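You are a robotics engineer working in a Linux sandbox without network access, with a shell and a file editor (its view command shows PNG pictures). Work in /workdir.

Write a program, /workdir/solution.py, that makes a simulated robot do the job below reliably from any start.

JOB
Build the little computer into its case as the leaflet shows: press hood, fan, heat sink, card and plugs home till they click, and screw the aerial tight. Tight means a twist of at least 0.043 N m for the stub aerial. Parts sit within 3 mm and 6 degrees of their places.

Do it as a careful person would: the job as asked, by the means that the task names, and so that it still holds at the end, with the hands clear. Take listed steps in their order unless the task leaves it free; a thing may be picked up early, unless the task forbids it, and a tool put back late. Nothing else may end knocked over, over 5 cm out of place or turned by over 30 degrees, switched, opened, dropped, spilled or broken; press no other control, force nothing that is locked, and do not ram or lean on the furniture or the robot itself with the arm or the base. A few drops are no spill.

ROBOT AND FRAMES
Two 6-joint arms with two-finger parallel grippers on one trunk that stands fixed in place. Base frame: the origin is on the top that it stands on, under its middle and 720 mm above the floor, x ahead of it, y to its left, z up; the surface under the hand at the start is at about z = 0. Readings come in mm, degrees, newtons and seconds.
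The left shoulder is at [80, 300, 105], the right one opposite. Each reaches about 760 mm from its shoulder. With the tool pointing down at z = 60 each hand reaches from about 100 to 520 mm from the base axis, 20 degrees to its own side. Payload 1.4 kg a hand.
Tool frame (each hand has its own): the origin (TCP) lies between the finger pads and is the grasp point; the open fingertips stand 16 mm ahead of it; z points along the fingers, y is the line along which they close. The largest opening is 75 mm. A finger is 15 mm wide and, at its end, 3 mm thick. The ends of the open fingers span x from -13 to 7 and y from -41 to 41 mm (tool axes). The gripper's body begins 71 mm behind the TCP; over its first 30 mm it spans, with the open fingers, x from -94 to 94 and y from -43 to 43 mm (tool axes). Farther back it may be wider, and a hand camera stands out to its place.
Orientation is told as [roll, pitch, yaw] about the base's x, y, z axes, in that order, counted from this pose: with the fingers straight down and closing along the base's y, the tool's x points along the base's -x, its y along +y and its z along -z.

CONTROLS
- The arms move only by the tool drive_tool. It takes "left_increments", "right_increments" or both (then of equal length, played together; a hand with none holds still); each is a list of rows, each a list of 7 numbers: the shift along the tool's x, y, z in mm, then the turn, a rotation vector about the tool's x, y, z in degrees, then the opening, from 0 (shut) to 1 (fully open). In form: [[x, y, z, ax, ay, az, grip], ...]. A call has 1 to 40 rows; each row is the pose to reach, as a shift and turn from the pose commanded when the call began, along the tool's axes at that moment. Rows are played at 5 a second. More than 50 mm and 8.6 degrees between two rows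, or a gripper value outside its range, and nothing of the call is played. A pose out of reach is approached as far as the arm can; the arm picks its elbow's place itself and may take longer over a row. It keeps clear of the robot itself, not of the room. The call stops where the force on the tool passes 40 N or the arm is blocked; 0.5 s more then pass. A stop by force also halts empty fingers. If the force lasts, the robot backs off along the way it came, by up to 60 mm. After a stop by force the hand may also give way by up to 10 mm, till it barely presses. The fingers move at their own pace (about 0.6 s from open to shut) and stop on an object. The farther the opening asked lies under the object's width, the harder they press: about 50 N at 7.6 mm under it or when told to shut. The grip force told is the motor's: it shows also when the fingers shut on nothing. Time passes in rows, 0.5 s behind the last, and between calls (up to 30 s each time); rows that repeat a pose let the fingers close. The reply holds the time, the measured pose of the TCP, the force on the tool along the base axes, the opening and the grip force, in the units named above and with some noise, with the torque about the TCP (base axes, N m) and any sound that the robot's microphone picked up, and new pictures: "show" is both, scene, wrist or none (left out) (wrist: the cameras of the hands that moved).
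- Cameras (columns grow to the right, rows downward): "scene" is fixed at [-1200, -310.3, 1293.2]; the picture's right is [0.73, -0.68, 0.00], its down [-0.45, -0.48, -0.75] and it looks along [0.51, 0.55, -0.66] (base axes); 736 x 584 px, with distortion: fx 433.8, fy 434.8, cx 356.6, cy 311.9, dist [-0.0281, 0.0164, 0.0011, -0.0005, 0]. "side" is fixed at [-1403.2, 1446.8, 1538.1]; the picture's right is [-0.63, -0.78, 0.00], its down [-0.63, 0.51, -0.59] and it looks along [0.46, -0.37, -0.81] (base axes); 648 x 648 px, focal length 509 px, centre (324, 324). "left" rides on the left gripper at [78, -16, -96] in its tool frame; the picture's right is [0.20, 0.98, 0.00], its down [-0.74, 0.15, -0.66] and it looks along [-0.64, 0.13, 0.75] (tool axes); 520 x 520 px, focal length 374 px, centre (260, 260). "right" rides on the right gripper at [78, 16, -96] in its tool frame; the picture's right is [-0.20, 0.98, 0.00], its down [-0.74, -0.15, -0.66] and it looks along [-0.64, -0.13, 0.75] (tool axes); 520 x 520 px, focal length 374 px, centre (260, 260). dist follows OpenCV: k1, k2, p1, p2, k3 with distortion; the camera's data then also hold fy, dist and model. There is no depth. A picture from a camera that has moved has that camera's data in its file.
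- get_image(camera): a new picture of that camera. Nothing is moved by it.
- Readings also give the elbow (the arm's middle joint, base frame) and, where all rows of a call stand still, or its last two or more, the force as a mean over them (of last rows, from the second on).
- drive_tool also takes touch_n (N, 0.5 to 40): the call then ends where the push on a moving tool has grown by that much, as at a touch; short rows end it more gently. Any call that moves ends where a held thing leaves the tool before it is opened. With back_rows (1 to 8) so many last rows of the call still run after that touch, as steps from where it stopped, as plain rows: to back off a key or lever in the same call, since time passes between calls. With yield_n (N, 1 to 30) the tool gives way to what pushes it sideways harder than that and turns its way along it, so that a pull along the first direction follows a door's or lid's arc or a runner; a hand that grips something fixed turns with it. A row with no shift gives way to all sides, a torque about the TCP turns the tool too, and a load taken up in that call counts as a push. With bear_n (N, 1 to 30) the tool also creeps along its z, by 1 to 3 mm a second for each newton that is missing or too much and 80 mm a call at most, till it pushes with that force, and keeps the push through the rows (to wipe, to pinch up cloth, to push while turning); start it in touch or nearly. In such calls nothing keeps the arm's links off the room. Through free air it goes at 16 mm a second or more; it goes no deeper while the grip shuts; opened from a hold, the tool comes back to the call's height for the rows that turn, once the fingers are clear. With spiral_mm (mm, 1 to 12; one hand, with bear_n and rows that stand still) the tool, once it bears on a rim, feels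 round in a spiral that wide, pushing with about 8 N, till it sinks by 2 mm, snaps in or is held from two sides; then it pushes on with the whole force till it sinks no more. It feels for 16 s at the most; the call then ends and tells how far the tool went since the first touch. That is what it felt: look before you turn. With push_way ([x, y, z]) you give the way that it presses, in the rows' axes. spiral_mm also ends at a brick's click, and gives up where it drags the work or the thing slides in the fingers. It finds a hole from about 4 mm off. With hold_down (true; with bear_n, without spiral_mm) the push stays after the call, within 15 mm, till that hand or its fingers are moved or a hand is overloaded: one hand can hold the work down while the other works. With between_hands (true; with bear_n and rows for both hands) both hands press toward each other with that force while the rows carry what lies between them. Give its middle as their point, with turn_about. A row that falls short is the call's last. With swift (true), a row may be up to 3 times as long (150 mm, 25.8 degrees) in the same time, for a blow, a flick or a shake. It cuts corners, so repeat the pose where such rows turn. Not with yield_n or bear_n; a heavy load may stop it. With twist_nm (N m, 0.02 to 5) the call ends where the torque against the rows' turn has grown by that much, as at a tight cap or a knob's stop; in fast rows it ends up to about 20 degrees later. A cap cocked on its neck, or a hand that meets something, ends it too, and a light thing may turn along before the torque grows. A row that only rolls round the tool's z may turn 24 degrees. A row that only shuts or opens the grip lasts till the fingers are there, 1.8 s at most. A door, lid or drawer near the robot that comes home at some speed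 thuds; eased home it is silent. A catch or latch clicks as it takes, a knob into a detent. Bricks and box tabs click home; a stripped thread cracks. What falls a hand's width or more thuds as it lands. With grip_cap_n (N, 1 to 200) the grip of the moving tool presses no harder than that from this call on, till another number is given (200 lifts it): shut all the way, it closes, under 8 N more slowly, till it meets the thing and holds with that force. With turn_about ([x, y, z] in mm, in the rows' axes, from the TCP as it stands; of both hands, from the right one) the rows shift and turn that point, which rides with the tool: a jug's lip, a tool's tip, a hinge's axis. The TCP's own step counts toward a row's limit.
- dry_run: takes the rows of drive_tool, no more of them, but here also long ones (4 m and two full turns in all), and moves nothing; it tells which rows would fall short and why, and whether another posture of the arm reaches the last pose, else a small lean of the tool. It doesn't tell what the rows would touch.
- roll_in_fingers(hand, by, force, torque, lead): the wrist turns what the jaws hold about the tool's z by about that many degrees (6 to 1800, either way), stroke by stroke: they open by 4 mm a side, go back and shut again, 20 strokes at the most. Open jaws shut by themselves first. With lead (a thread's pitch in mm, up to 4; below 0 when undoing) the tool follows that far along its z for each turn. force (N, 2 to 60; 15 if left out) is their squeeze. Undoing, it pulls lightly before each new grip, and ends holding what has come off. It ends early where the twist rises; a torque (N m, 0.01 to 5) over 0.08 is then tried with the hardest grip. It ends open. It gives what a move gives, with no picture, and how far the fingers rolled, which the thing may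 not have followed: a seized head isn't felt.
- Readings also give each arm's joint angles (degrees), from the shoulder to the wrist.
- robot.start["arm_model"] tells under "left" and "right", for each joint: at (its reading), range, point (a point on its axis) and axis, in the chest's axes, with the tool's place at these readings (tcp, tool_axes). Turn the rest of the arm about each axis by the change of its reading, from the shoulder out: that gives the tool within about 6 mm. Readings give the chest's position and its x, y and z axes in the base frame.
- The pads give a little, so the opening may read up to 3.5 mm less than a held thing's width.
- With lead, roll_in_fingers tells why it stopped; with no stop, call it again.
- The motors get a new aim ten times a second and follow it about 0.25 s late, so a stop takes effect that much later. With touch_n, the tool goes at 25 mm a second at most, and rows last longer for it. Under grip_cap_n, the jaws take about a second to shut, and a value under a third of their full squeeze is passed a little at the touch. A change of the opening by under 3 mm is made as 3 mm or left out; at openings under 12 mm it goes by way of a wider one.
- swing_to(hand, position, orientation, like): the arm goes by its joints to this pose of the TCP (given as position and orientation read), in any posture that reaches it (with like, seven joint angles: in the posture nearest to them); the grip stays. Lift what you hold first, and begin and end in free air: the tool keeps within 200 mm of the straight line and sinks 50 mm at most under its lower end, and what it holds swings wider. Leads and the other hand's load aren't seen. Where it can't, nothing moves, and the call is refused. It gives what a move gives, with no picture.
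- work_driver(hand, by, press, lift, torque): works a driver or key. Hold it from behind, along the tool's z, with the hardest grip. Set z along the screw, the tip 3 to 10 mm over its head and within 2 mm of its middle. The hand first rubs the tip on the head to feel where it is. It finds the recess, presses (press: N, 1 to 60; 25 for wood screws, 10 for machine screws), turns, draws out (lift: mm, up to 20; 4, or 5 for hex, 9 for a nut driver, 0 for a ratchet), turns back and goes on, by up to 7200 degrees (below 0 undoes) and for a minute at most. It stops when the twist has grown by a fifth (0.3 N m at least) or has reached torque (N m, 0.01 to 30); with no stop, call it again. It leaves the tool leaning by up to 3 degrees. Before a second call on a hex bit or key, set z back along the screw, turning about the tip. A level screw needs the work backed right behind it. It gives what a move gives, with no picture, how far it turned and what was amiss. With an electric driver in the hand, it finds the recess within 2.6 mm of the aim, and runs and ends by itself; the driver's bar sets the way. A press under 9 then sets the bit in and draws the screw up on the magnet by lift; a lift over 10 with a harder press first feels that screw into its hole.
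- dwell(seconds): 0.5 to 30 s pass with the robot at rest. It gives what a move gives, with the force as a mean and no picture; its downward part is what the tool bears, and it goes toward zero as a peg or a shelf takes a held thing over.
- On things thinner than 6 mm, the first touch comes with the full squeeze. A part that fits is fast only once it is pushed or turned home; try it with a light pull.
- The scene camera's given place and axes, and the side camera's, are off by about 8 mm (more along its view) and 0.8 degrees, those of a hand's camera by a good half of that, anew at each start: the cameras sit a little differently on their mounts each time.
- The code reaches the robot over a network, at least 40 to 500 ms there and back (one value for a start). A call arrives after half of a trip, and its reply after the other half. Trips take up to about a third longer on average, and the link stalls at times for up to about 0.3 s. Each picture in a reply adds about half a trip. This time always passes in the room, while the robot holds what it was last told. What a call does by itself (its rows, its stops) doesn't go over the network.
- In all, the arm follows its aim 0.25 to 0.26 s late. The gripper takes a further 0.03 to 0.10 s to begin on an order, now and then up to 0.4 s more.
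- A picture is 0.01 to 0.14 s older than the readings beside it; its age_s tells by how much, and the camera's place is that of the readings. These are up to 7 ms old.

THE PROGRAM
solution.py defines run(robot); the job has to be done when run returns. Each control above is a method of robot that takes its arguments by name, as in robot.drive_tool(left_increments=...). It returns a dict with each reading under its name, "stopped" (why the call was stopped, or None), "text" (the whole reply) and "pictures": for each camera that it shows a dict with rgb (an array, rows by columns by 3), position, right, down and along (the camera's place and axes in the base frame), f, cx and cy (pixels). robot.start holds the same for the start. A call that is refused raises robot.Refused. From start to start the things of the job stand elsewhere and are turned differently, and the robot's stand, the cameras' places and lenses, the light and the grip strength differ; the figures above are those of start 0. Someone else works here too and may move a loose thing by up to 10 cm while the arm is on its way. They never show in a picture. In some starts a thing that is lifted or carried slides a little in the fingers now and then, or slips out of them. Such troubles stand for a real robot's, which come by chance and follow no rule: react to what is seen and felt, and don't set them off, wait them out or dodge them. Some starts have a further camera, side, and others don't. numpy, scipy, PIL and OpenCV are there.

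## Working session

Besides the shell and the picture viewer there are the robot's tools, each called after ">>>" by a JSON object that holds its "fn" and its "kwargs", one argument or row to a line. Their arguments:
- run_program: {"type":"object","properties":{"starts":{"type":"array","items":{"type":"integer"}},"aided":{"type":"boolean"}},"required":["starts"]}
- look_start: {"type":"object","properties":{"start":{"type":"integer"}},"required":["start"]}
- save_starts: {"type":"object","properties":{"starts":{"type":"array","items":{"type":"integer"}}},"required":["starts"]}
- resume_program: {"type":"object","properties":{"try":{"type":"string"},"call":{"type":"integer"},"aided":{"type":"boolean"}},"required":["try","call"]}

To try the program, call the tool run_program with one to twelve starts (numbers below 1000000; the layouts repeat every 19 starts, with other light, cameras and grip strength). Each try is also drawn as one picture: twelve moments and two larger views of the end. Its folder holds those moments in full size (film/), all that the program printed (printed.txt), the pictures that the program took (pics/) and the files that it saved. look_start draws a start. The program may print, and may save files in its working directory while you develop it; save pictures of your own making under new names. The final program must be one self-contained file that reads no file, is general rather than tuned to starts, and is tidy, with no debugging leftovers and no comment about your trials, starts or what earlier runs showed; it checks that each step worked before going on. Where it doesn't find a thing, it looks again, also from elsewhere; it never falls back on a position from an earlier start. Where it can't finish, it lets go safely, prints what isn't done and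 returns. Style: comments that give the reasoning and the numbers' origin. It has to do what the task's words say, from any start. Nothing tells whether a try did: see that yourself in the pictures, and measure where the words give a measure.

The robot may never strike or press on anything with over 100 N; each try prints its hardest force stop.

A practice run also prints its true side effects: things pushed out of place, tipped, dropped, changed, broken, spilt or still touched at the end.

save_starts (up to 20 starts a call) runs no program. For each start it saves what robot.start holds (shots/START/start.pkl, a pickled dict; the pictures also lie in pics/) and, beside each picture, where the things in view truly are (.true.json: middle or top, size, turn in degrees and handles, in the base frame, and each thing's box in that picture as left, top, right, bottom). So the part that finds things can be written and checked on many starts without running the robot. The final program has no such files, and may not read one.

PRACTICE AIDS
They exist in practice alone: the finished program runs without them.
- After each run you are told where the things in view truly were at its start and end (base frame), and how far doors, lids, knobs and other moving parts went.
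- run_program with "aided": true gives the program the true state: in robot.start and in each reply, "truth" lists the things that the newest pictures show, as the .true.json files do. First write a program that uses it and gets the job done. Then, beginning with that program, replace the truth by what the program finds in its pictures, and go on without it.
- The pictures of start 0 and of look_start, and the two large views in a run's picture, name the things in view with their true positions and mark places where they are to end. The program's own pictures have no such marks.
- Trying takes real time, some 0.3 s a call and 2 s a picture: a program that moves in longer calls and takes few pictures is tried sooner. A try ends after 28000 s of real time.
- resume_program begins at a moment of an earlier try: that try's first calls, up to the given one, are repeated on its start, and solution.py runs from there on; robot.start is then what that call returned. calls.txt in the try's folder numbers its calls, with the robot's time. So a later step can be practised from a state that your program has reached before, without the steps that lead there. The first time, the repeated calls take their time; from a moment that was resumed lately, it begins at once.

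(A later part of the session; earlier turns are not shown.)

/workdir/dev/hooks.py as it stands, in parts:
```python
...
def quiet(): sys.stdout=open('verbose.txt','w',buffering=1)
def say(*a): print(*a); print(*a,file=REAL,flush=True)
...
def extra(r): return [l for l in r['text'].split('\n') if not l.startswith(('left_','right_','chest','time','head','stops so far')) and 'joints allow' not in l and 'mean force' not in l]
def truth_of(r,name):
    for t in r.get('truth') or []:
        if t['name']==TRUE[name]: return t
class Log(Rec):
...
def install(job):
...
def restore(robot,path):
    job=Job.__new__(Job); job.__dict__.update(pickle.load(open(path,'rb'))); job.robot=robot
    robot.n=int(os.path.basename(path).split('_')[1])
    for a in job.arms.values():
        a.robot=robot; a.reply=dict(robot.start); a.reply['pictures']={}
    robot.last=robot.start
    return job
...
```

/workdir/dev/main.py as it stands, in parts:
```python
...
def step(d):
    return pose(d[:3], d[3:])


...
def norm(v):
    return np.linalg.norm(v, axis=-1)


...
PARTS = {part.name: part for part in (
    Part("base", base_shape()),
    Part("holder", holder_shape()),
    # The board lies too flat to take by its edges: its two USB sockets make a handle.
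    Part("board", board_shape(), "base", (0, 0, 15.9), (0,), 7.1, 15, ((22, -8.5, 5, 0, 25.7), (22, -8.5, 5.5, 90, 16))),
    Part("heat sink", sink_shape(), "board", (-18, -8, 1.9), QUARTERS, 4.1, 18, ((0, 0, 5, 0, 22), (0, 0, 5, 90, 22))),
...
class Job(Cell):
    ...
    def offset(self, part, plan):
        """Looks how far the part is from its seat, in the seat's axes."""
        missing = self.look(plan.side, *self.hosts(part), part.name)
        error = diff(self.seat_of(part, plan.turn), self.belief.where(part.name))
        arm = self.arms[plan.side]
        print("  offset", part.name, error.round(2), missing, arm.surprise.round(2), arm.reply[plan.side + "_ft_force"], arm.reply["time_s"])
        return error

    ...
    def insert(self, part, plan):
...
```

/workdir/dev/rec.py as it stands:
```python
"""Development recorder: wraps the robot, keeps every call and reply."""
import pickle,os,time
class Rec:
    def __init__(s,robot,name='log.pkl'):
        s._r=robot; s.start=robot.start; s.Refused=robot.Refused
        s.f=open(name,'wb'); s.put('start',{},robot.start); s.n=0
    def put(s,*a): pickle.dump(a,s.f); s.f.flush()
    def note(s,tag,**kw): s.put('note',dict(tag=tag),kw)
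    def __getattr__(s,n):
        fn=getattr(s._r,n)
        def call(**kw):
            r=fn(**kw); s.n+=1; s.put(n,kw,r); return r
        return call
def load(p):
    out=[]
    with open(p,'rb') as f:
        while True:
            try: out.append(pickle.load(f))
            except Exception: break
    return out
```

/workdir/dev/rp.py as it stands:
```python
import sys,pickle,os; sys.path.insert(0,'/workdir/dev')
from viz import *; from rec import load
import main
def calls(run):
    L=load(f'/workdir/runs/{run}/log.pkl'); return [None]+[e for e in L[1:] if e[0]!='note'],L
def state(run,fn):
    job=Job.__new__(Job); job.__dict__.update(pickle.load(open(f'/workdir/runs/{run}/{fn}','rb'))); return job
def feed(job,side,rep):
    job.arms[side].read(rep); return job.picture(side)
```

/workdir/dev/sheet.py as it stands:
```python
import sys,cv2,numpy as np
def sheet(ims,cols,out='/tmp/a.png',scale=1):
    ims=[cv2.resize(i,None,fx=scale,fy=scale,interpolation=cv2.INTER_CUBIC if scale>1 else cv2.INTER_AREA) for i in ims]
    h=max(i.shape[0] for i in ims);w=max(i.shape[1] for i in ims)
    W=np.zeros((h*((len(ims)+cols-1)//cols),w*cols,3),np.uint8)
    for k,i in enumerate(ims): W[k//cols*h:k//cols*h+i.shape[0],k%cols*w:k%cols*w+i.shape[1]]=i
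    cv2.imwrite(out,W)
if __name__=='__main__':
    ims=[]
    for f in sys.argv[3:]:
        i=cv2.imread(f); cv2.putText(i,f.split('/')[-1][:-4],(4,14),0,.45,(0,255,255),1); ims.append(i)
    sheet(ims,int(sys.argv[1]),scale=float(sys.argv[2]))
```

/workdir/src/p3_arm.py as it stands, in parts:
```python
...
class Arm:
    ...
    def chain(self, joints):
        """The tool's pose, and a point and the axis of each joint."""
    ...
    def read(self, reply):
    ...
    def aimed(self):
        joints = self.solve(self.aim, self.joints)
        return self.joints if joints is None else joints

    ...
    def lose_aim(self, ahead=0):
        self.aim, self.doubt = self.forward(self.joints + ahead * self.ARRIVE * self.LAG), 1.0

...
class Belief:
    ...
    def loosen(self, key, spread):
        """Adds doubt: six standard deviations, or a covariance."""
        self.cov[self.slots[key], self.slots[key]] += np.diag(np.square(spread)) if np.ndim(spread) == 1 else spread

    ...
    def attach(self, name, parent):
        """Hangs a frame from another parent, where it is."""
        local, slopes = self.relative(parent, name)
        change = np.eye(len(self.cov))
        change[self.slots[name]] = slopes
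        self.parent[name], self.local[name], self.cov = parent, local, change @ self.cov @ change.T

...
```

```bash
cd /workdir/runs; f(){ grep -v '^   see' $1/verbose.txt | sed -n "/^PART $2/,/^PART $3/p" | cut -c1-170; }; f 011_start15 heat card; f 011_start4 fan aerial; f 011_start0 aerial zzz;  f 011_start0 hood fan
```

```text
PART heat sink [('right', 22, 180, 15.0), ('right', 22, 0, 15.0), ('right', 22, 270, 15.0), ('right', 22, 0, 15.0)]
  hover [  1.14   0.38 -62.98   0.72  -0.13   0.35] [-0.41  0.11 -0.5   0.32 -0.37 -0.23]
  hover [-1.19 -0.57  0.47 -0.19  0.01  0.11] [ 0.29  0.26 -0.33  0.11 -0.1   0.22]
  down [ 0.61  2.59  0.54 -0.35 -0.08  0.13] [-0.19 -0.27  0.44  0.06 -0.   -0.13] [1.0, 0.0, 2.6]
  lifted 21.4 [ 0.05  0.02  0.83 -0.32  0.16 -0.11] [ 0.03  0.26  0.62 -0.75 -0.04  0.02]
STATE 33 heat_picked t 88.6 cpu 6.8
  offset heat sink [ 0.18 -0.98 60.7   0.24 -0.06  0.12] [] [ 0.3  -0.26  0.5  -0.26  0.19  0.21] [3.6, 0.7, 1.1] 92.6
  offset heat sink [-0.84  0.51  7.63 -0.24 -0.   -0.07] [] [-0.03 -0.26  0.43 -0.26 -0.01 -0.05] [-0.6, -1.8, 1.4] 95.6
  offset heat sink [ 0.02 -1.3   7.85  0.02  0.18 -0.1 ] [] [-0.02  0.35 -0.42  0.23  0.13  0.04] [0.0, -1.2, 2.2] 98.2
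  offset heat sink [-0.07 -0.41  7.18  0.01  0.05  0.21] [] [-0.04  0.15 -0.02 -0.07  0.06 -0.24] [0.0, -1.1, 1.4] 100.8
  offset heat sink [-0.59  0.85  2.52  0.03 -0.22 -0.03] [] [-0.04  0.15 -0.02 -0.07  0.06 -0.24] [0.4, -0.4, 7.9] 103.8
STATE 38 heat_in t 103.8 cpu 8.7
  offset heat sink [-0.51  0.7   2.3  -0.05 -0.65 -0.09] [] [-0.04  0.15 -0.02 -0.07  0.06 -0.24] [1.2, 1.3, 11.3] 106.9
  offset heat sink [-0.49  0.59  2.15 -0.3  -0.78 -0.05] [] [-0.04  0.15 -0.02 -0.07  0.06 -0.24] [1.5, 1.6, 16.7] 109.8
  offset heat sink [-0.48  0.49  2.11 -0.82 -0.66  0.07] [] [-0.04  0.15 -0.02 -0.07  0.06 -0.24] [-0.5, 2.0, 20.0] 112.8
  offset heat sink [-0.49  0.38  1.99 -1.2  -0.78  0.14] [] [-0.04  0.15 -0.02 -0.07  0.06 -0.24] [-1.1, 1.5, 25.3] 115.7
  offset heat sink [ 0.02  0.04  0.76 -1.41 -0.4   0.16] [] [-0.04  0.15 -0.02 -0.07  0.06 -0.24] [-2.1, 3.1, 29.2] 118.6
  unloaded [-4.0, 1.0, 3.9] [329.9, -248.2, 37.4]
  opened [-1.4, -0.6, 0.5] [328.3, -248.2, 32.6]
  offset heat sink [ 0.37  0.39  1.42  0.14 -0.23  0.31] [] [-0.57  0.77 -0.68  0.32 -1.01 -0.98] [-1.0, 1.7, -4.1] 125.4
heat sink right 22 [ 0.4  0.4  1.4  0.1 -0.2  0.3] 0
STATE 46 heat_done t 125.4 cpu 10.5
PART card [('right', 4.7, 180, 17.6), ('right', 4.7, 0, 17.5), ('right', 4.7, 180, 13.6), ('right', 4.7, 0, 13.5)]
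PART fan [('left', 34, 90, 13.0), ('left', 34, 270, 13.0), ('right', 34, 270, 13.0), ('right', 34, 180, 13.0)]
  hover [  1.15  -0.44 -69.12   3.6   -1.82   0.99] [-0.25  0.45 -1.17  0.84  0.39 -0.15]
  hover [ 0.84 -2.74 -2.95  0.58  0.11  0.05] [ 0.24  0.02 -0.56  0.14 -0.44  0.08]
  hover [-0.14 -0.16 -0.3  -0.11 -0.05  0.1 ] [ 0.06  0.16 -0.35  0.25  0.1  -0.08]
  down [ 0.03  0.19  0.24 -0.28  0.02  0.01] [ 0.02  0.23 -0.42  0.5  -0.14  0.12] [1.2, -0.6, 1.6]
  lifted 33.1 [-0.34 -0.24  0.43 -0.39 -0.04 -0.05] [-0.2   0.78  0.   -0.12 -0.26 -0.11]
STATE 86 fan_picked t 216.4 cpu 24.9
   WIDE hood
  offset fan [-3.95  0.67 25.78 -3.52  0.98  1.09] [] [ 0.23  0.59  0.   -0.01  0.17 -0.03] [1.3, -6.6, 2.3] 223.3
  offset fan [ 0.42 -1.25  9.6   0.14 -0.38  0.13] [] [-0.07 -0.36  0.52 -0.21 -0.29  0.15] [0.0, 1.1, 1.3] 225.8
  offset fan [-0.7   1.08  9.26 -0.34  0.06  0.18] [] [-0.13  0.56 -0.87  0.54 -0.07  0.01] [1.1, -0.7, 3.0] 228.3
  offset fan [ 0.3   0.46 10.65  0.03  0.29 -0.01] [] [ 0.19  0.08 -0.35  0.32  0.32  0.17] [0.2, 0.7, 1.5] 230.6
  offset fan [ 0.24  0.17  0.57  0.26  0.42 -0.04] [] [ 0.19  0.08 -0.35  0.32  0.32  0.17] [0.0, -3.8, 8.1] 233.3
STATE 91 fan_in t 233.3 cpu 27.0
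  offset fan [ 0.18  0.46  0.39  0.67  1.02 -0.32] [] [ 0.19  0.08 -0.35  0.32  0.32  0.17] [0.1, -3.2, 10.8] 236.0
  offset fan [ 0.31  0.53  0.29  1.85  1.33 -0.4 ] [] [ 0.19  0.08 -0.35  0.32  0.32  0.17] [-0.3, -2.3, 15.9] 238.7
  offset fan [ 0.34  0.57  0.58  2.95  1.6  -0.43] [] [ 0.19  0.08 -0.35  0.32  0.32  0.17] [-1.8, -1.3, 21.1] 241.4
  offset fan [ 0.4   0.56  0.72  3.86  1.62 -0.43] [] [ 0.19  0.08 -0.35  0.32  0.32  0.17] [-2.6, 0.1, 24.9] 244.0
  offset fan [ 1.17  0.74 -0.44  4.79  1.68 -0.43] [] [ 0.19  0.08 -0.35  0.32  0.32  0.17] [-3.1, 1.8, 28.6] 246.7
  unloaded [-1.8, 5.9, 4.6] [178.1, -64.7, 71.5]
  opened [-1.9, 4.3, 3.3] [177.7, -63.8, 68.8]
  offset fan [0.02 0.14 1.92 0.62 0.15 0.79] [] [-0.92  0.67  0.16 -0.55 -1.1  -0.9 ] [-1.9, 3.8, -3.1] 252.8
fan left 34 [0.  0.1 1.9 0.6 0.1 0.8] 0
STATE 99 fan_done t 252.8 cpu 29.0
PART aerial [('right', 10.8, 40, 18.0), ('right', 10.8, 60, 18.0), ('right', 10.8, 80, 18.0), ('right', 10.8, 100, 18.0)]
PART aerial [('right', 10.8, 100, 12.5), ('right', 10.8, 140, 12.5), ('right', 10.8, 180, 12.5), ('right', 10.8, 160, 12.5)]
  hover [ 15.05   2.54 -12.75   0.4    1.73  -0.63] [ 0.86 -0.9   2.17 -0.04  0.56 -0.35]
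  hover [ 1.61 -0.91 -0.14  0.43  0.21 -1.21] [ 0.11 -0.47  0.39 -0.08  0.63 -0.82]
  hover [ 0.51 -1.48 -0.49  0.01 -0.07 -0.23] [-0.3  -0.11 -0.03  0.01  0.   -0.31]
  down [-0.09  0.61 -0.55 -0.15  0.34 -1.35] [ 0.02  0.17 -0.33  0.44 -0.09  0.07] [0.7, -0.7, 1.8]
  lifted 9.5 [ 0.6   0.04 -0.35  0.7  -0.04 -4.03] [-0.15  0.21  0.33 -0.3   0.06 -0.05]
STATE 110 aeri_picked t 306.7 cpu 32.2
  offset aerial [ 5.38  0.76 28.56  1.54 -0.68 -5.28] [] [ 0.14  0.1  -1.02  0.64  0.27 -0.03] [0.0, 0.6, 2.2] 312.3
  offset aerial [ 2.14 -0.07 22.57  0.03 -1.05 -0.24] [] [ 0.22 -0.65 -1.16  1.08  0.86  0.44] [0.5, 3.6, 9.5] 314.7
  offset aerial [ 2.14  0.25 22.22  0.34 -1.24 -0.04] [] [ 0.12 -1.26 -0.26  0.37  0.68 -0.04] [0.2, 2.3, 13.0] 317.2
  offset aerial [ 2.06  0.43 22.    0.53 -1.29 -0.27] [] [ 0.13 -1.35 -0.08  0.06  0.5   0.17] [-0.5, 0.8, 13.1] 319.6
  offset aerial [ 1.98  0.52 21.99  0.64 -1.09 -0.25] [] [ 0.04 -1.2  -0.38  0.28  0.23  0.01] [-1.8, -0.5, 12.7] 322.1
  offset aerial [ 1.98  0.56 21.92  0.54 -0.97 -0.16] [] [ 0.01 -0.97 -0.7   0.5   0.23 -0.05] [-2.1, -0.2, 12.4] 324.5
  offset aerial [ 2.02  0.48 21.94  0.41 -0.97 -0.08] [] [ 0.04 -0.88 -0.81  0.65  0.33 -0.  ] [-3.0, -1.1, 15.0] 326.9
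  offset aerial [ 1.96  0.44 21.99 -0.08 -1.46 -0.09] [] [ 0.41 -0.93 -0.6   0.46  1.03  0.36] [-1.5, 0.9, 19.2] 329.3
  offset aerial [ 1.96  0.28 22.78 -0.3  -0.15  0.01] [] [ 0.15 -1.17 -0.38  0.31  0.44  0.05] [-5.4, -5.3, 8.4] 334.4
  offset aerial [ 2.64 -0.39 23.52 -1.17  0.86 -0.21] [] [-0.44  1.07 -0.63  0.54 -0.72 -0.24] [-5.1, -4.6, -1.4] 338.2
  offset aerial [ 2.01  0.26 22.7   0.66 -0.43 -0.19] [] [-0.06 -0.59 -1.55  1.1  -0.05 -0.13] [1.9, 1.9, 13.0] 340.6
  offset aerial [ 1.95  0.23 22.55  0.36 -1.01 -0.11] [] [ 0.08 -0.86 -0.9   0.82  0.46  0.05] [-0.2, 0.8, 15.3] 343.1
  offset aerial [ 1.91  0.15 22.54  0.26 -1.35 -0.15] [] [ 0.22 -1.15 -0.44  0.38  0.75  0.21] [-0.4, 1.1, 18.0] 345.5
  offset aerial [ 1.8   0.21 22.45  0.4  -1.32 -0.16] [] [ 0.17 -1.23 -0.33  0.28  0.56  0.22] [-1.8, -2.1, 16.3] 348.0
  offset aerial [ 1.87  0.13 22.61  0.61 -1.1  -0.06] [] [-0.03 -1.19 -0.48  0.46  0.25 -0.07] [-3.3, -1.4, 17.5] 350.4
  offset aerial [ 1.83  0.07 22.67  0.41 -1.22 -0.03] [] [ 0.09 -1.18 -0.5   0.48  0.47  0.04] [-3.4, -1.5, 19.6] 352.9
  offset aerial [ 1.87  0.08 22.71  0.09 -1.47  0.  ] [] [ 0.31 -1.14 -0.49  0.42  0.9   0.22] [-2.9, -1.3, 22.7] 355.3
  offset aerial [ 2.04 -0.27 23.71 -1.27  0.34 -0.1 ] [] [ 0.23 -0.98 -0.77  0.71  0.73  0.23] [-4.7, -3.7, 8.9] 360.3
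  offset aerial [ 2.65 -1.15 24.91 -1.22  2.2  -0.21] [] [-0.95  0.99 -0.65  0.52 -1.65 -0.88] [-4.0, -4.8, 0.7] 364.1
  offset aerial [ 2.04 -0.16 23.41  0.33 -0.72  0.12] [] [ 0.13 -0.66 -1.6   1.26  0.27 -0.13] [2.4, 2.9, 14.4] 366.5
  offset aerial [ 1.96 -0.07 23.18  0.6  -1.07 -0.07] [] [-0.02 -1.15 -0.66  0.59  0.31 -0.04] [0.1, 1.5, 17.2] 369.0
  offset aerial [ 1.84  0.02 23.14  0.57 -1.24 -0.14] [] [ 0.08 -1.27 -0.45  0.44  0.44  0.14] [-1.1, 1.4, 18.5] 371.4
  offset aerial [ 1.86 -0.04 23.1   0.35 -1.43 -0.07] [] [ 0.18 -1.31 -0.32  0.3   0.78  0.2 ] [0.2, 0.7, 18.7] 373.8
  offset aerial [ 1.75  0.04 23.04  0.3  -1.37 -0.03] [] [ 0.24 -1.23 -0.46  0.46  0.69  0.21] [-1.9, -1.4, 20.1] 376.3
  offset aerial [ 1.86 -0.1  23.19  0.44 -1.08  0.02] [] [ 0.   -1.07 -0.77  0.76  0.39 -0.06] [-3.5, -1.8, 20.2] 378.7
  offset aerial [ 1.77 -0.14 23.29  0.14 -1.45 -0.03] [] [ 0.26 -1.2  -0.53  0.58  0.88  0.31] [-3.5, -2.6, 21.8] 381.1
  offset aerial [ 2.73 -1.07 24.27 -1.97 -0.02 -0.1 ] [] [ 0.12 -1.13 -0.56  0.65  0.57  0.16] [-5.2, -2.8, 9.7] 386.1
STATE 144 aeri_in t 389.8 cpu 39.9
trouble not in
PART hood [('left', 58.7, 0, 18.0)]
  hover [  1.35  -0.36 -30.54  -1.84  -0.54   1.5 ] [-0.44  1.05 -0.27  0.03 -0.51 -0.47]
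  hover [-0.74 -0.25  2.13 -0.5  -0.43 -0.26] [0.21 0.66 0.02 0.05 0.27 0.21]
  down [-1.28  2.19  1.35 -0.64 -0.24  0.1 ] [-0.04  0.13  0.14  0.16 -0.1  -0.24] [0.5, 0.6, 2.6]
  lifted 58.3 [ 0.3  -0.25  1.67 -0.35 -0.25  0.19] [-0.34 -0.3   0.53 -0.51 -0.1  -0.34]
STATE 69 hood_picked t 195.0 cpu 20.8
  offset hood [-3.82  2.56 57.91  0.03 -0.5   1.  ] [] [ 0.06 -0.5   0.26 -0.28 -0.18 -0.3 ] [1.8, -1.8, 2.1] 202.7
  offset hood [ 0.64  1.53 16.16  0.07 -0.32  0.1 ] [] [-0.12 -0.04 -0.62  0.44 -0.03  0.07] [0.7, 1.1, 1.0] 205.6
  offset hood [-1.55 -0.68 10.75 -0.07  0.42 -0.04] [] [-0.   -0.02  0.48 -0.16  0.07 -0.03] [0.8, 0.7, 2.3] 208.1
  offset hood [ 1.25  0.33 13.67  0.15 -0.1  -0.02] [] [ 0.06  0.01 -0.25  0.03  0.    0.05] [0.9, 0.8, 1.6] 210.6
  offset hood [-1.05  0.21 11.03 -0.19  0.22  0.04] [] [-0.16  0.15  0.07 -0.05 -0.07 -0.09] [0.8, -0.3, 1.3] 213.1
  offset hood [-0.74 -0.63  8.99 -0.11  0.33 -0.16] [] [ 0.06  0.15  0.55 -0.47  0.08 -0.1 ] [1.4, 0.0, 1.2] 215.6
  offset hood [ 0.93  0.3  13.64  0.18 -0.3  -0.11] [] [ 0.04 -0.24  0.14 -0.16 -0.09 -0.09] [0.5, 0.3, 2.2] 218.2
  offset hood [-1.22 -1.03 11.93 -0.02  0.14  0.07] [] [-0.   -0.27  0.56 -0.21  0.05  0.07] [-0.4, 0.8, 1.4] 220.7
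  offset hood [0.31 0.53 1.3  0.66 0.36 0.  ] [] [ 0.   -0.25  0.01 -0.09 -0.04 -0.11] [-0.4, -1.0, 5.1] 225.8
STATE 79 hood_in t 225.8 cpu 24.4
  offset hood [0.27 0.54 1.19 0.81 0.35 0.03] [] [ 0.   -0.25  0.01 -0.09 -0.04 -0.11] [1.7, -3.0, 11.0] 228.8
  offset hood [ 0.41  0.45  0.73  1.04 -0.21 -0.02] [] [ 0.   -0.25  0.01 -0.09 -0.04 -0.11] [2.1, -1.6, 14.0] 231.8
   [82 drive_tool t=234.8] None ['heard: snap']
  offset hood [ 0.35  0.17 -0.49  1.12 -0.26 -0.04] [] [ 0.   -0.25  0.01 -0.09 -0.04 -0.11] [0.6, -0.7, 17.6] 234.8
  unloaded [-4.8, 5.8, 3.3] [339.7, 2.6, 47.9]
  opened [-2.6, 3.1, 0.0] [338.6, 4.0, 35.2]
  offset hood [ -1.88  -1.31 -11.27  -0.05   1.3   -0.04] ['hood'] [-0.27  0.45 -0.57 -0.24 -0.74 -0.44] [-3.6, 2.7, -2.6] 241.9
hood left 58.7 [ -1.9  -1.3 -11.3  -0.    1.3  -0. ] 20
STATE 85 hood_done t 241.9 cpu 26.1
PART fan [('left', 34, 90, 13.0), ('left', 34, 0, 13.0), ('left', 34, 180, 13.0), ('right', 34, 270, 11.6)]
```

```bash
cd /workdir/runs; python /workdir/dev/sheet.py 3 0.75 011_start15/ov/{037,038,043}.jpg 011_start4/ov/{090,095,099}.jpg 011_start0/ov/{110,112,115}.jpg; cd ../dev; python - <<'EOF'
from rp import *
for run,ns,s in (('011_start0',range(78,87),'left'),('011_start15',range(37,47),'right')):
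    C,L=calls(run)
    for n in ns:
        r=C[n][2]; print(n,{k:v for k,v in C[n][1].items() if k in('bear_n',)},r['time_s'],r[s+'_position'],r[s+'_ft_force'],r.get(s+'_mean force'),r[s+'_opening'])
EOF
```

```text
78 {} 223.2 [340.1, 1.6, 63.1] [1.0, 0.2, 1.8] None 58.3
79 {'bear_n': 4} 225.8 [340.0, 1.7, 49.7] [-0.4, -1.0, 5.1] [0.57, 0.16, 3.11] 58.3
80 {'bear_n': 10} 228.8 [339.9, 1.7, 49.2] [1.7, -3.0, 11.0] [1.42, -2.4, 10.29] 58.3
81 {'bear_n': 15} 231.8 [339.8, 1.9, 48.4] [2.1, -1.6, 14.0] [1.77, -3.07, 13.84] 58.3
82 {'bear_n': 20} 234.8 [339.9, 2.4, 46.4] [0.6, -0.7, 17.6] [1.27, -2.41, 17.28] 58.3
83 {'bear_n': 1} 238.6 [339.7, 2.6, 47.9] [-4.8, 5.8, 3.3] [-3.71, 4.28, 7.24] 58.3
84 {} 240.0 [338.6, 4.0, 35.2] [-2.6, 3.1, 0.0] [-3.41, 4.34, 0.24] 66.2
85 {} 241.9 [341.3, 1.5, 75.3] [-3.6, 2.7, -2.6] None 66.2
86 {} 245.6 [145.4, -73.5, 91.6] [1.7, -6.0, 1.5] [1.29, -6.56, 1.71] 48.2
37 {} 100.8 [331.0, -246.7, 42.1] [0.0, -1.1, 1.4] None 21.4
38 {'bear_n': 4} 103.8 [329.7, -246.7, 37.5] [0.4, -0.4, 7.9] [0.75, -0.38, 5.81] 21.4
39 {'bear_n': 10} 106.9 [329.7, -246.7, 37.2] [1.2, 1.3, 11.3] [1.11, 0.59, 10.35] 21.4
40 {'bear_n': 15} 109.8 [329.9, -247.3, 36.8] [1.5, 1.6, 16.7] [1.21, 1.34, 15.47] 21.4
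41 {'bear_n': 20} 112.8 [329.9, -247.5, 36.4] [-0.5, 2.0, 20.0] [0.7, 1.57, 19.52] 21.4
42 {'bear_n': 25} 115.7 [329.5, -248.0, 35.7] [-1.1, 1.5, 25.3] [-0.63, 1.91, 24.01] 21.4
43 {'bear_n': 30} 118.6 [327.7, -248.4, 32.2] [-2.1, 3.1, 29.2] [-1.73, 2.05, 27.95] 21.4
44 {'bear_n': 1} 122.4 [329.9, -248.2, 37.4] [-4.0, 1.0, 3.9] [-3.86, 0.81, 9.22] 21.4
45 {} 123.7 [328.3, -248.2, 32.6] [-1.4, -0.6, 0.5] [-2.43, 0.18, 1.1] 30.4
46 {} 125.4 [331.2, -247.4, 65.2] [-1.0, 1.7, -4.1] None 30.4
```

View /tmp/a.png

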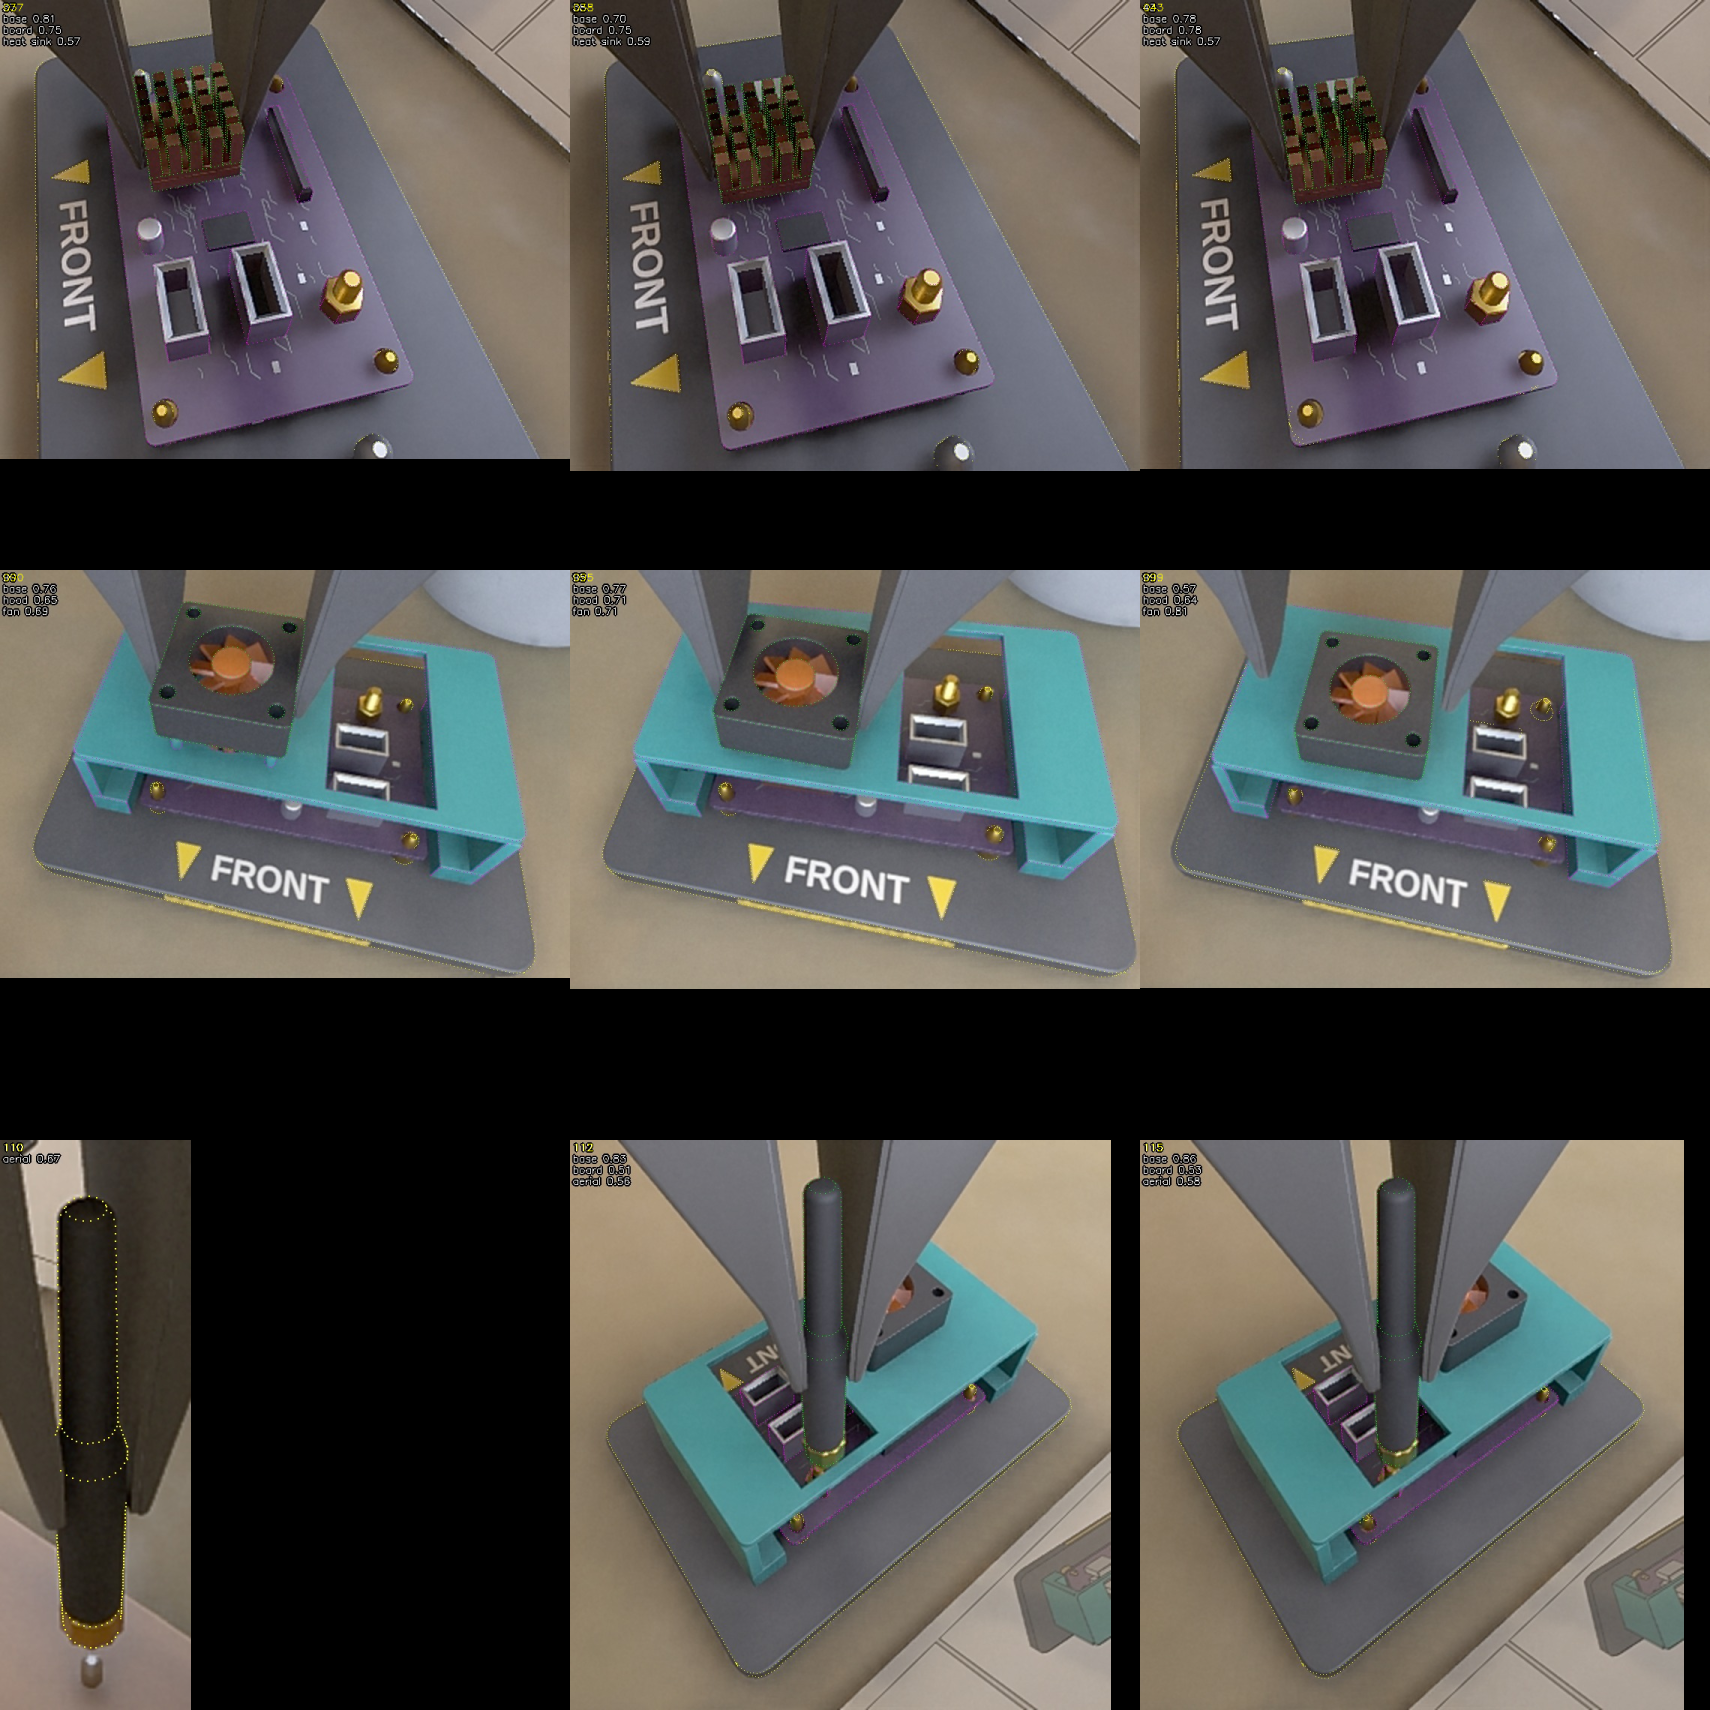

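```bash
cd /workdir/dev; cat > stiff.py <<'EOF'
import sys; from viz import *; from rec import load
class R: pass
X=[];Y=[]
for run in sys.argv[1:]:
    L=load(f'/workdir/runs/{run}/log.pkl'); r=R(); r.start=L[0][2]; arms={s:Arm(r,s) for s in('left','right')}; n=0; ok={s:True for s in arms}
    for name,kw,rep in L[1:]:
        if name=='note': continue
        n+=1
        if name!='drive_tool': continue
        for s,a in arms.items():
            rows=kw.get(s+'_increments')
            if not rows: continue
            if 'bear_n' in kw: ok[s]=False
            a.aim=a.aim@step(np.array(rows[-1][:6])); a.read(rep)
            if rep['stopped']: a.aim=a.tool; continue
            if not ok[s]: continue
            tool,pts,ax=a.chain(a.joints); F=np.array(rep[s+'_ft_force']); M=np.array(rep[s+'_wrist_torque'])
            tau=-(np.cross(ax,(tool[:3,3]-pts)/1000)@F+ax@M); d=a.aimed()-a.joints
            X.append(d);Y.append(tau)
            if norm(F)>8: print(run,n,'d',d,'tau',tau,'F',F,M)
X=np.array(X);Y=np.array(Y)
import matplotlib
EOF
sed -i 's/^import matplotlib/for j in range(6):\n    k=np.polyfit(X[:,j],Y[:,j],1); print(j,k,np.std(Y[:,j]-np.polyval(k,X[:,j])).round(3),len(X))/' stiff.py; python stiff.py 008_start2 008_start15 008_start6 008_start9 008_start13
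```

```text
008_start2 12 d [-0.06  2.39  2.47 -2.65  0.23  0.27] tau [-0.36  2.6   3.22 -0.54 -0.21  0.06] F [-1.1 -0.8 16. ] [ 0.14 -0.23 -0.11]
008_start2 13 d [-0.22  3.14  3.71 -4.27 -0.87  0.07] tau [-0.42  3.79  4.84 -0.53 -0.37  0.02] F [-1.  -1.8 22.6] [ 0.18 -0.43 -0.08]
008_start2 14 d [-0.03  4.36  4.52 -5.83 -1.8   0.19] tau [-0.62  5.22  5.98 -1.4  -0.52  0.02] F [-3.1 -0.3 32.3] [ 0.22 -0.69 -0.15]
008_start15 12 d [ 0.66  1.69  1.24 -1.88  1.06  0.81] tau [ 0.11  1.21  1.29 -0.58  0.02  0.06] F [ 0.7 -0.8  8.4] [-0.2  -0.09  0.03]
008_start15 13 d [ 0.42  1.95  1.86 -2.79  0.86  0.69] tau [ 0.31  2.21  2.4  -0.9  -0.13  0.1 ] F [ 1.7 -1.2 14.7] [-0.3  -0.24  0.03]
008_start15 14 d [ 0.74  2.34  2.43 -3.7   1.24  1.18] tau [ 0.13  2.8   3.46 -0.77  0.08  0.13] F [ 1.4  0.3 18.1] [-0.41 -0.23  0.14]
008_start15 15 d [ 0.64  2.84  2.94 -4.6   1.11  0.97] tau [ 0.29  3.29  4.06 -0.8  -0.02  0.11] F [ 2.   0.3 20.8] [-0.41 -0.31  0.1 ]
008_start15 16 d [ 0.6   2.79  2.93 -4.82  0.58  0.84] tau [ 0.65  3.53  4.24 -0.4   0.01  0.11] F [ 3.5 -0.1 19.9] [ 0.07 -0.04  0.03]
008_start15 22 d [ 0.13  1.55  1.65 -1.51  0.26  0.25] tau [-0.35  2.27  2.62  0.1  -0.23  0.1 ] F [1.7 1.3 9.9] [-0.08  0.26  0.03]
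008_start13 7 d [-5.53 -0.81  0.08 -3.11 -1.27  1.32] tau [-3.66 -0.    0.15 -0.1   1.87 -0.12] F [10.6 12.5  1.1] [ 0.03  0.23 -0.01]
008_start13 22 d [ 0.45  1.75  1.63 -1.53  0.72  0.77] tau [ 0.42  2.16  2.06 -0.25 -0.06  0.05] F [2.  0.4 9.2] [ 0.12  0.12 -0.02]
0 [0.46 0.06] 0.323 104
1 [0.66 0.2 ] 0.691 104
2 [ 1.08 -0.03] 0.589 104
3 [ 0.05 -0.05] 0.442 104
4 [-0.01 -0.05] 0.277 104
5 [0.01 0.01] 0.087 104
```

```bash
cd /workdir
ls runs/011_start2/state*aeri* runs/011_start4/state*aeri* runs/011_start15/state*aeri*; tail -8 runs/011_start2/verbose.txt | cut -c1-200; cat > solution.py <<'EOF'
import sys,glob; sys.path.insert(0,'/workdir/dev')
from hooks import *
def run(robot):
    quiet(); robot=Log(robot); job=restore(robot,glob.glob('/workdir/runs/011_start2/state*aeri_in.pkl')[0]); install(job); B=job.belief
    part=PARTS['aerial']; plan=job.plan; side=plan.side; arm=job.arms[side]
    B.attach('aerial','board'); job.held[side]=None
    for k in range(4):
        r=robot.roll_in_fingers(hand=side,by=540,force=15,torque=0.06,lead=0.8); arm.read(r); arm.lose_aim()
        say(k,extra(r),r['time_s'],r[side+'_position'],r[side+'_orientation'],r[side+'_opening'],r[side+'_wrist_torque'])
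        B.loosen('aerial',(.3,.3,1.5,.5,.5,1)); e=job.offset(part,plan); say(e)
        r=robot.get_image(camera='scene'); say([ (t['centre'],t['yaw']) for t in (truth_of(r,'aerial'),truth_of(r,'base')) if t])
EOF
```

```text
runs/011_start15/state_105_aeri_picked.pkl
runs/011_start15/state_111_aeri_in.pkl
runs/011_start2/state_098_aeri_picked.pkl
runs/011_start2/state_102_aeri_in.pkl
runs/011_start4/state_106_aeri_picked.pkl
runs/011_start4/state_111_aeri_in.pkl
   see 101 board 0.71 px 464 innov [-0.13 -0.09 -0.18  0.04 -0.19 -0.05] own [-0.01 -0.01  0.01  0.   -0.01 -0.  ] 0.08s 
   see 101 aerial 0.58 px 487 innov [ 0.78  0.54  1.02 -0.12 -0.23  0.27] own [ 0.07  0.01  0.06 -0.05 -0.02  0.19] 0.08s 
  offset aerial [-0.45  0.44 12.56 -0.03  0.23  0.08] [] [ 0.02 -0.08 -0.09 -0.06 -0.05  0.13] [1.3, -0.7, 2.1] 249.4
   see 102 base 0.92 px 1007 innov [-0.07  0.11 -0.21 -0.25 -0.13  0.07] own [-0.01  0.19  0.   -0.01 -0.    0.01] 0.05s 
   see 102 board 0.73 px 434 innov [-0.17  0.11  0.   -0.04 -0.16  0.06] own [-0.01 -0.    0.02 -0.   -0.01  0.  ] 0.08s 
   see 102 aerial 0.55 px 463 innov [ 0.15 -0.42  0.93 -0.89  0.13  0.12] own [-0.27 -0.64  0.18 -0.7   0.28  0.15] 0.09s 
  offset aerial [-0.26 -0.26  2.74 -0.67  0.38  0.17] [] [ 0.02 -0.08 -0.09 -0.06 -0.05  0.13] [2.3, 2.6, 6.5] 251.9
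STATE 102 aeri_in t 251.9 cpu 27.3
```

>>> {"fn": "resume_program", "kwargs": {
  "try": "011_start2",
  "call": 102,
  "aided": true
}}

```text
start 2: the program ran to its end; ended at 458 s after 12 calls; force stops 0; side effects: pc aerial is still touched; picture: runs/012_start2/film.png
truly, at the start (base frame, mm): case base middle [305.0, 17.0, 12.0], turned -1.0 degrees; computer board middle [170.0, 184.0, 9.0], turned -71.0 degrees; heat sink middle [117.0, 58.0, 9.0], turned -34.0 degrees; servo card middle [350.0, -176.0, 13.0], turned 155.0 degrees; case hood middle [450.0, 308.0, 22.0], turned 88.0 degrees; cooling fan middle [216.0, -222.0, 8.0], turned -62.0 degrees; stub aerial middle [255.0, -139.0, 58.0], turned -85.0 degrees; trackball receiver middle [215.0, -141.0, 37.0], turned -85.0 degrees; memory stick middle [210.0, -85.0, 41.0], turned -85.0 degrees; trackball ball middle [347.0, -312.0, 25.0], turned -2.0 degrees; small dish middle [347.0, -312.0, 11.0], turned -104.0 degrees; small dish middle [232.0, 395.0, 11.0], turned -90.0 degrees; wrist rest middle [307.0, 480.0, 12.0], turned 0.0 degrees; plug holder middle [233.0, -111.0, 11.0], turned -85.0 degrees; key cap middle [347.0, 570.0, 8.0], turned -90.0 degrees; leaflet middle [589.0, 7.0, 118.0], turned -96.0 degrees
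truly, at the end (base frame, mm): case base middle [304.0, 17.0, 12.0], turned -1.0 degrees; computer board middle [305.0, 17.0, 25.0], turned -1.0 degrees; servo card middle [291.0, 37.0, 31.0], turned 178.0 degrees; case hood middle [304.0, 17.0, 32.0], turned -1.0 degrees; cooling fan middle [286.0, 9.0, 56.0], turned -1.0 degrees; stub aerial middle [331.0, 35.0, 73.0], turned 73.0 degrees; trackball receiver middle [215.0, -141.0, 37.0], turned -85.0 degrees; memory stick middle [210.0, -86.0, 41.0], turned -85.0 degrees; small dish middle [232.0, 395.0, 11.0], turned -90.0 degrees; plug holder middle [233.0, -112.0, 11.0], turned -85.0 degrees; wrist rest middle [307.0, 480.0, 12.0], turned 0.0 degrees; leaflet middle [589.0, 7.0, 118.0], turned -96.0 degrees; key cap middle [347.0, 570.0, 8.0], turned -90.0 degrees; switch board middle [222.0, 595.0, 7.0], turned -90.0 degrees; key cap middle [347.0, 635.0, 8.0], turned -90.0 degrees; trackball ball middle [347.0, -312.0, 25.0], turned -2.0 degrees
0 ['fingers rolled: 203.0', 'strokes: 5'] 324.6 [331.8, 39.1, 84.9] [2.4, 0.5, -71.1] 74.9 [-0.01, 0.01, 0.02]
[-0.24  0.14  2.32 -0.3  -0.35  0.63]
[([331.0, 35.0, 73.0], 74.0), ([305.0, 17.0, 12.0], -1.0)]
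1 ['fingers rolled: 3.0', 'strokes: 3', 'stopped: the arm has no room for the strokes'] 351.7 [331.9, 43.5, 76.1] [1.3, 0.0, -68.4] 10.5 [0.02, 0.01, 0.05]
[-0.06  0.45  1.74 -1.19 -0.75  0.8 ]
[([332.0, 35.0, 73.0], 72.0), ([305.0, 17.0, 12.0], -1.0)]
2 ['fingers rolled: 2.0', 'strokes: 2'] 412.5 [332.6, 42.3, 89.0] [4.5, 1.0, -70.5] 74.9 [-0.03, 0.05, 0.06]
[-0.64  0.33  2.58 -0.15 -0.91  1.41]
[([331.0, 35.0, 73.0], 72.0), ([304.0, 17.0, 12.0], -1.0)]
3 ['fingers rolled: 3.0', 'strokes: 3', 'stopped: the arm has no room for the strokes'] 457.1 [333.1, 38.9, 71.5] [3.3, 0.1, -70.7] 10.1 [-0.06, 0.06, 0.0]
[-0.91  0.36  3.55  0.09 -1.28  2.36]
[([331.0, 35.0, 73.0], 73.0), ([304.0, 17.0, 12.0], -1.0)]
```

```bash
cd /workdir/runs/012_start2; ls ov film; cd /workdir/dev; python - <<'EOF'
from rp import *
C,L=calls('012_start2')
print(C[1][2]['text'])
ims=[C[n][2]['pictures']['right']['rgb'][::-1,::-1,::-1].copy() for n in (2,5,8,11)]
sheet(ims,4,scale=0.9)
EOF
```

```text
film:
00_0s.png
01_26s.png
02_43s.png
03_69s.png
04_94s.png
05_115s.png
06_146s.png
07_173s.png
08_216s.png
09_325s.png
10_413s.png
11_458s.png

ov:
104.jpg
107.jpg
110.jpg
113.jpg
time_s: 324.6
left_position: [260.6, 351.2, 161.8]
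left_orientation: [-0.3, -5.9, 15.1]
left_ft_force: [0.0, -0.1, -0.8]
left_mean force: [0.02, -0.01, -0.2]
left_wrist_torque: [-0.03, -0.02, 0.0]
left_opening: 66.1
left_finger_force: 0.0
left_joint angles: [-14.6, -9.4, 0.0, 104.0, 79.4, 89.7, 0.4]
left_elbow: [38.1, 294.1, 366.0]
right_position: [331.8, 39.1, 84.9]
right_orientation: [2.4, 0.5, -71.1]
right_ft_force: [-2.3, -1.9, -0.9]
right_mean force: [-2.18, -1.99, -0.96]
right_wrist_torque: [-0.01, 0.01, 0.02]
right_opening: 74.9
right_finger_force: 0.0
right_joint angles: [46.4, 29.7, 0.0, 76.3, 71.6, 90.7, 117.5]
right_elbow: [163.9, -191.1, 334.1]
chest position: [-0.0, -0.1, 105.0]
chest axes: [[1.0, 0.0, 0.0], [0.0, 1.0, 0.0], [0.0, 0.0, 1.0]]
fingers rolled: 203.0
strokes: 5
```

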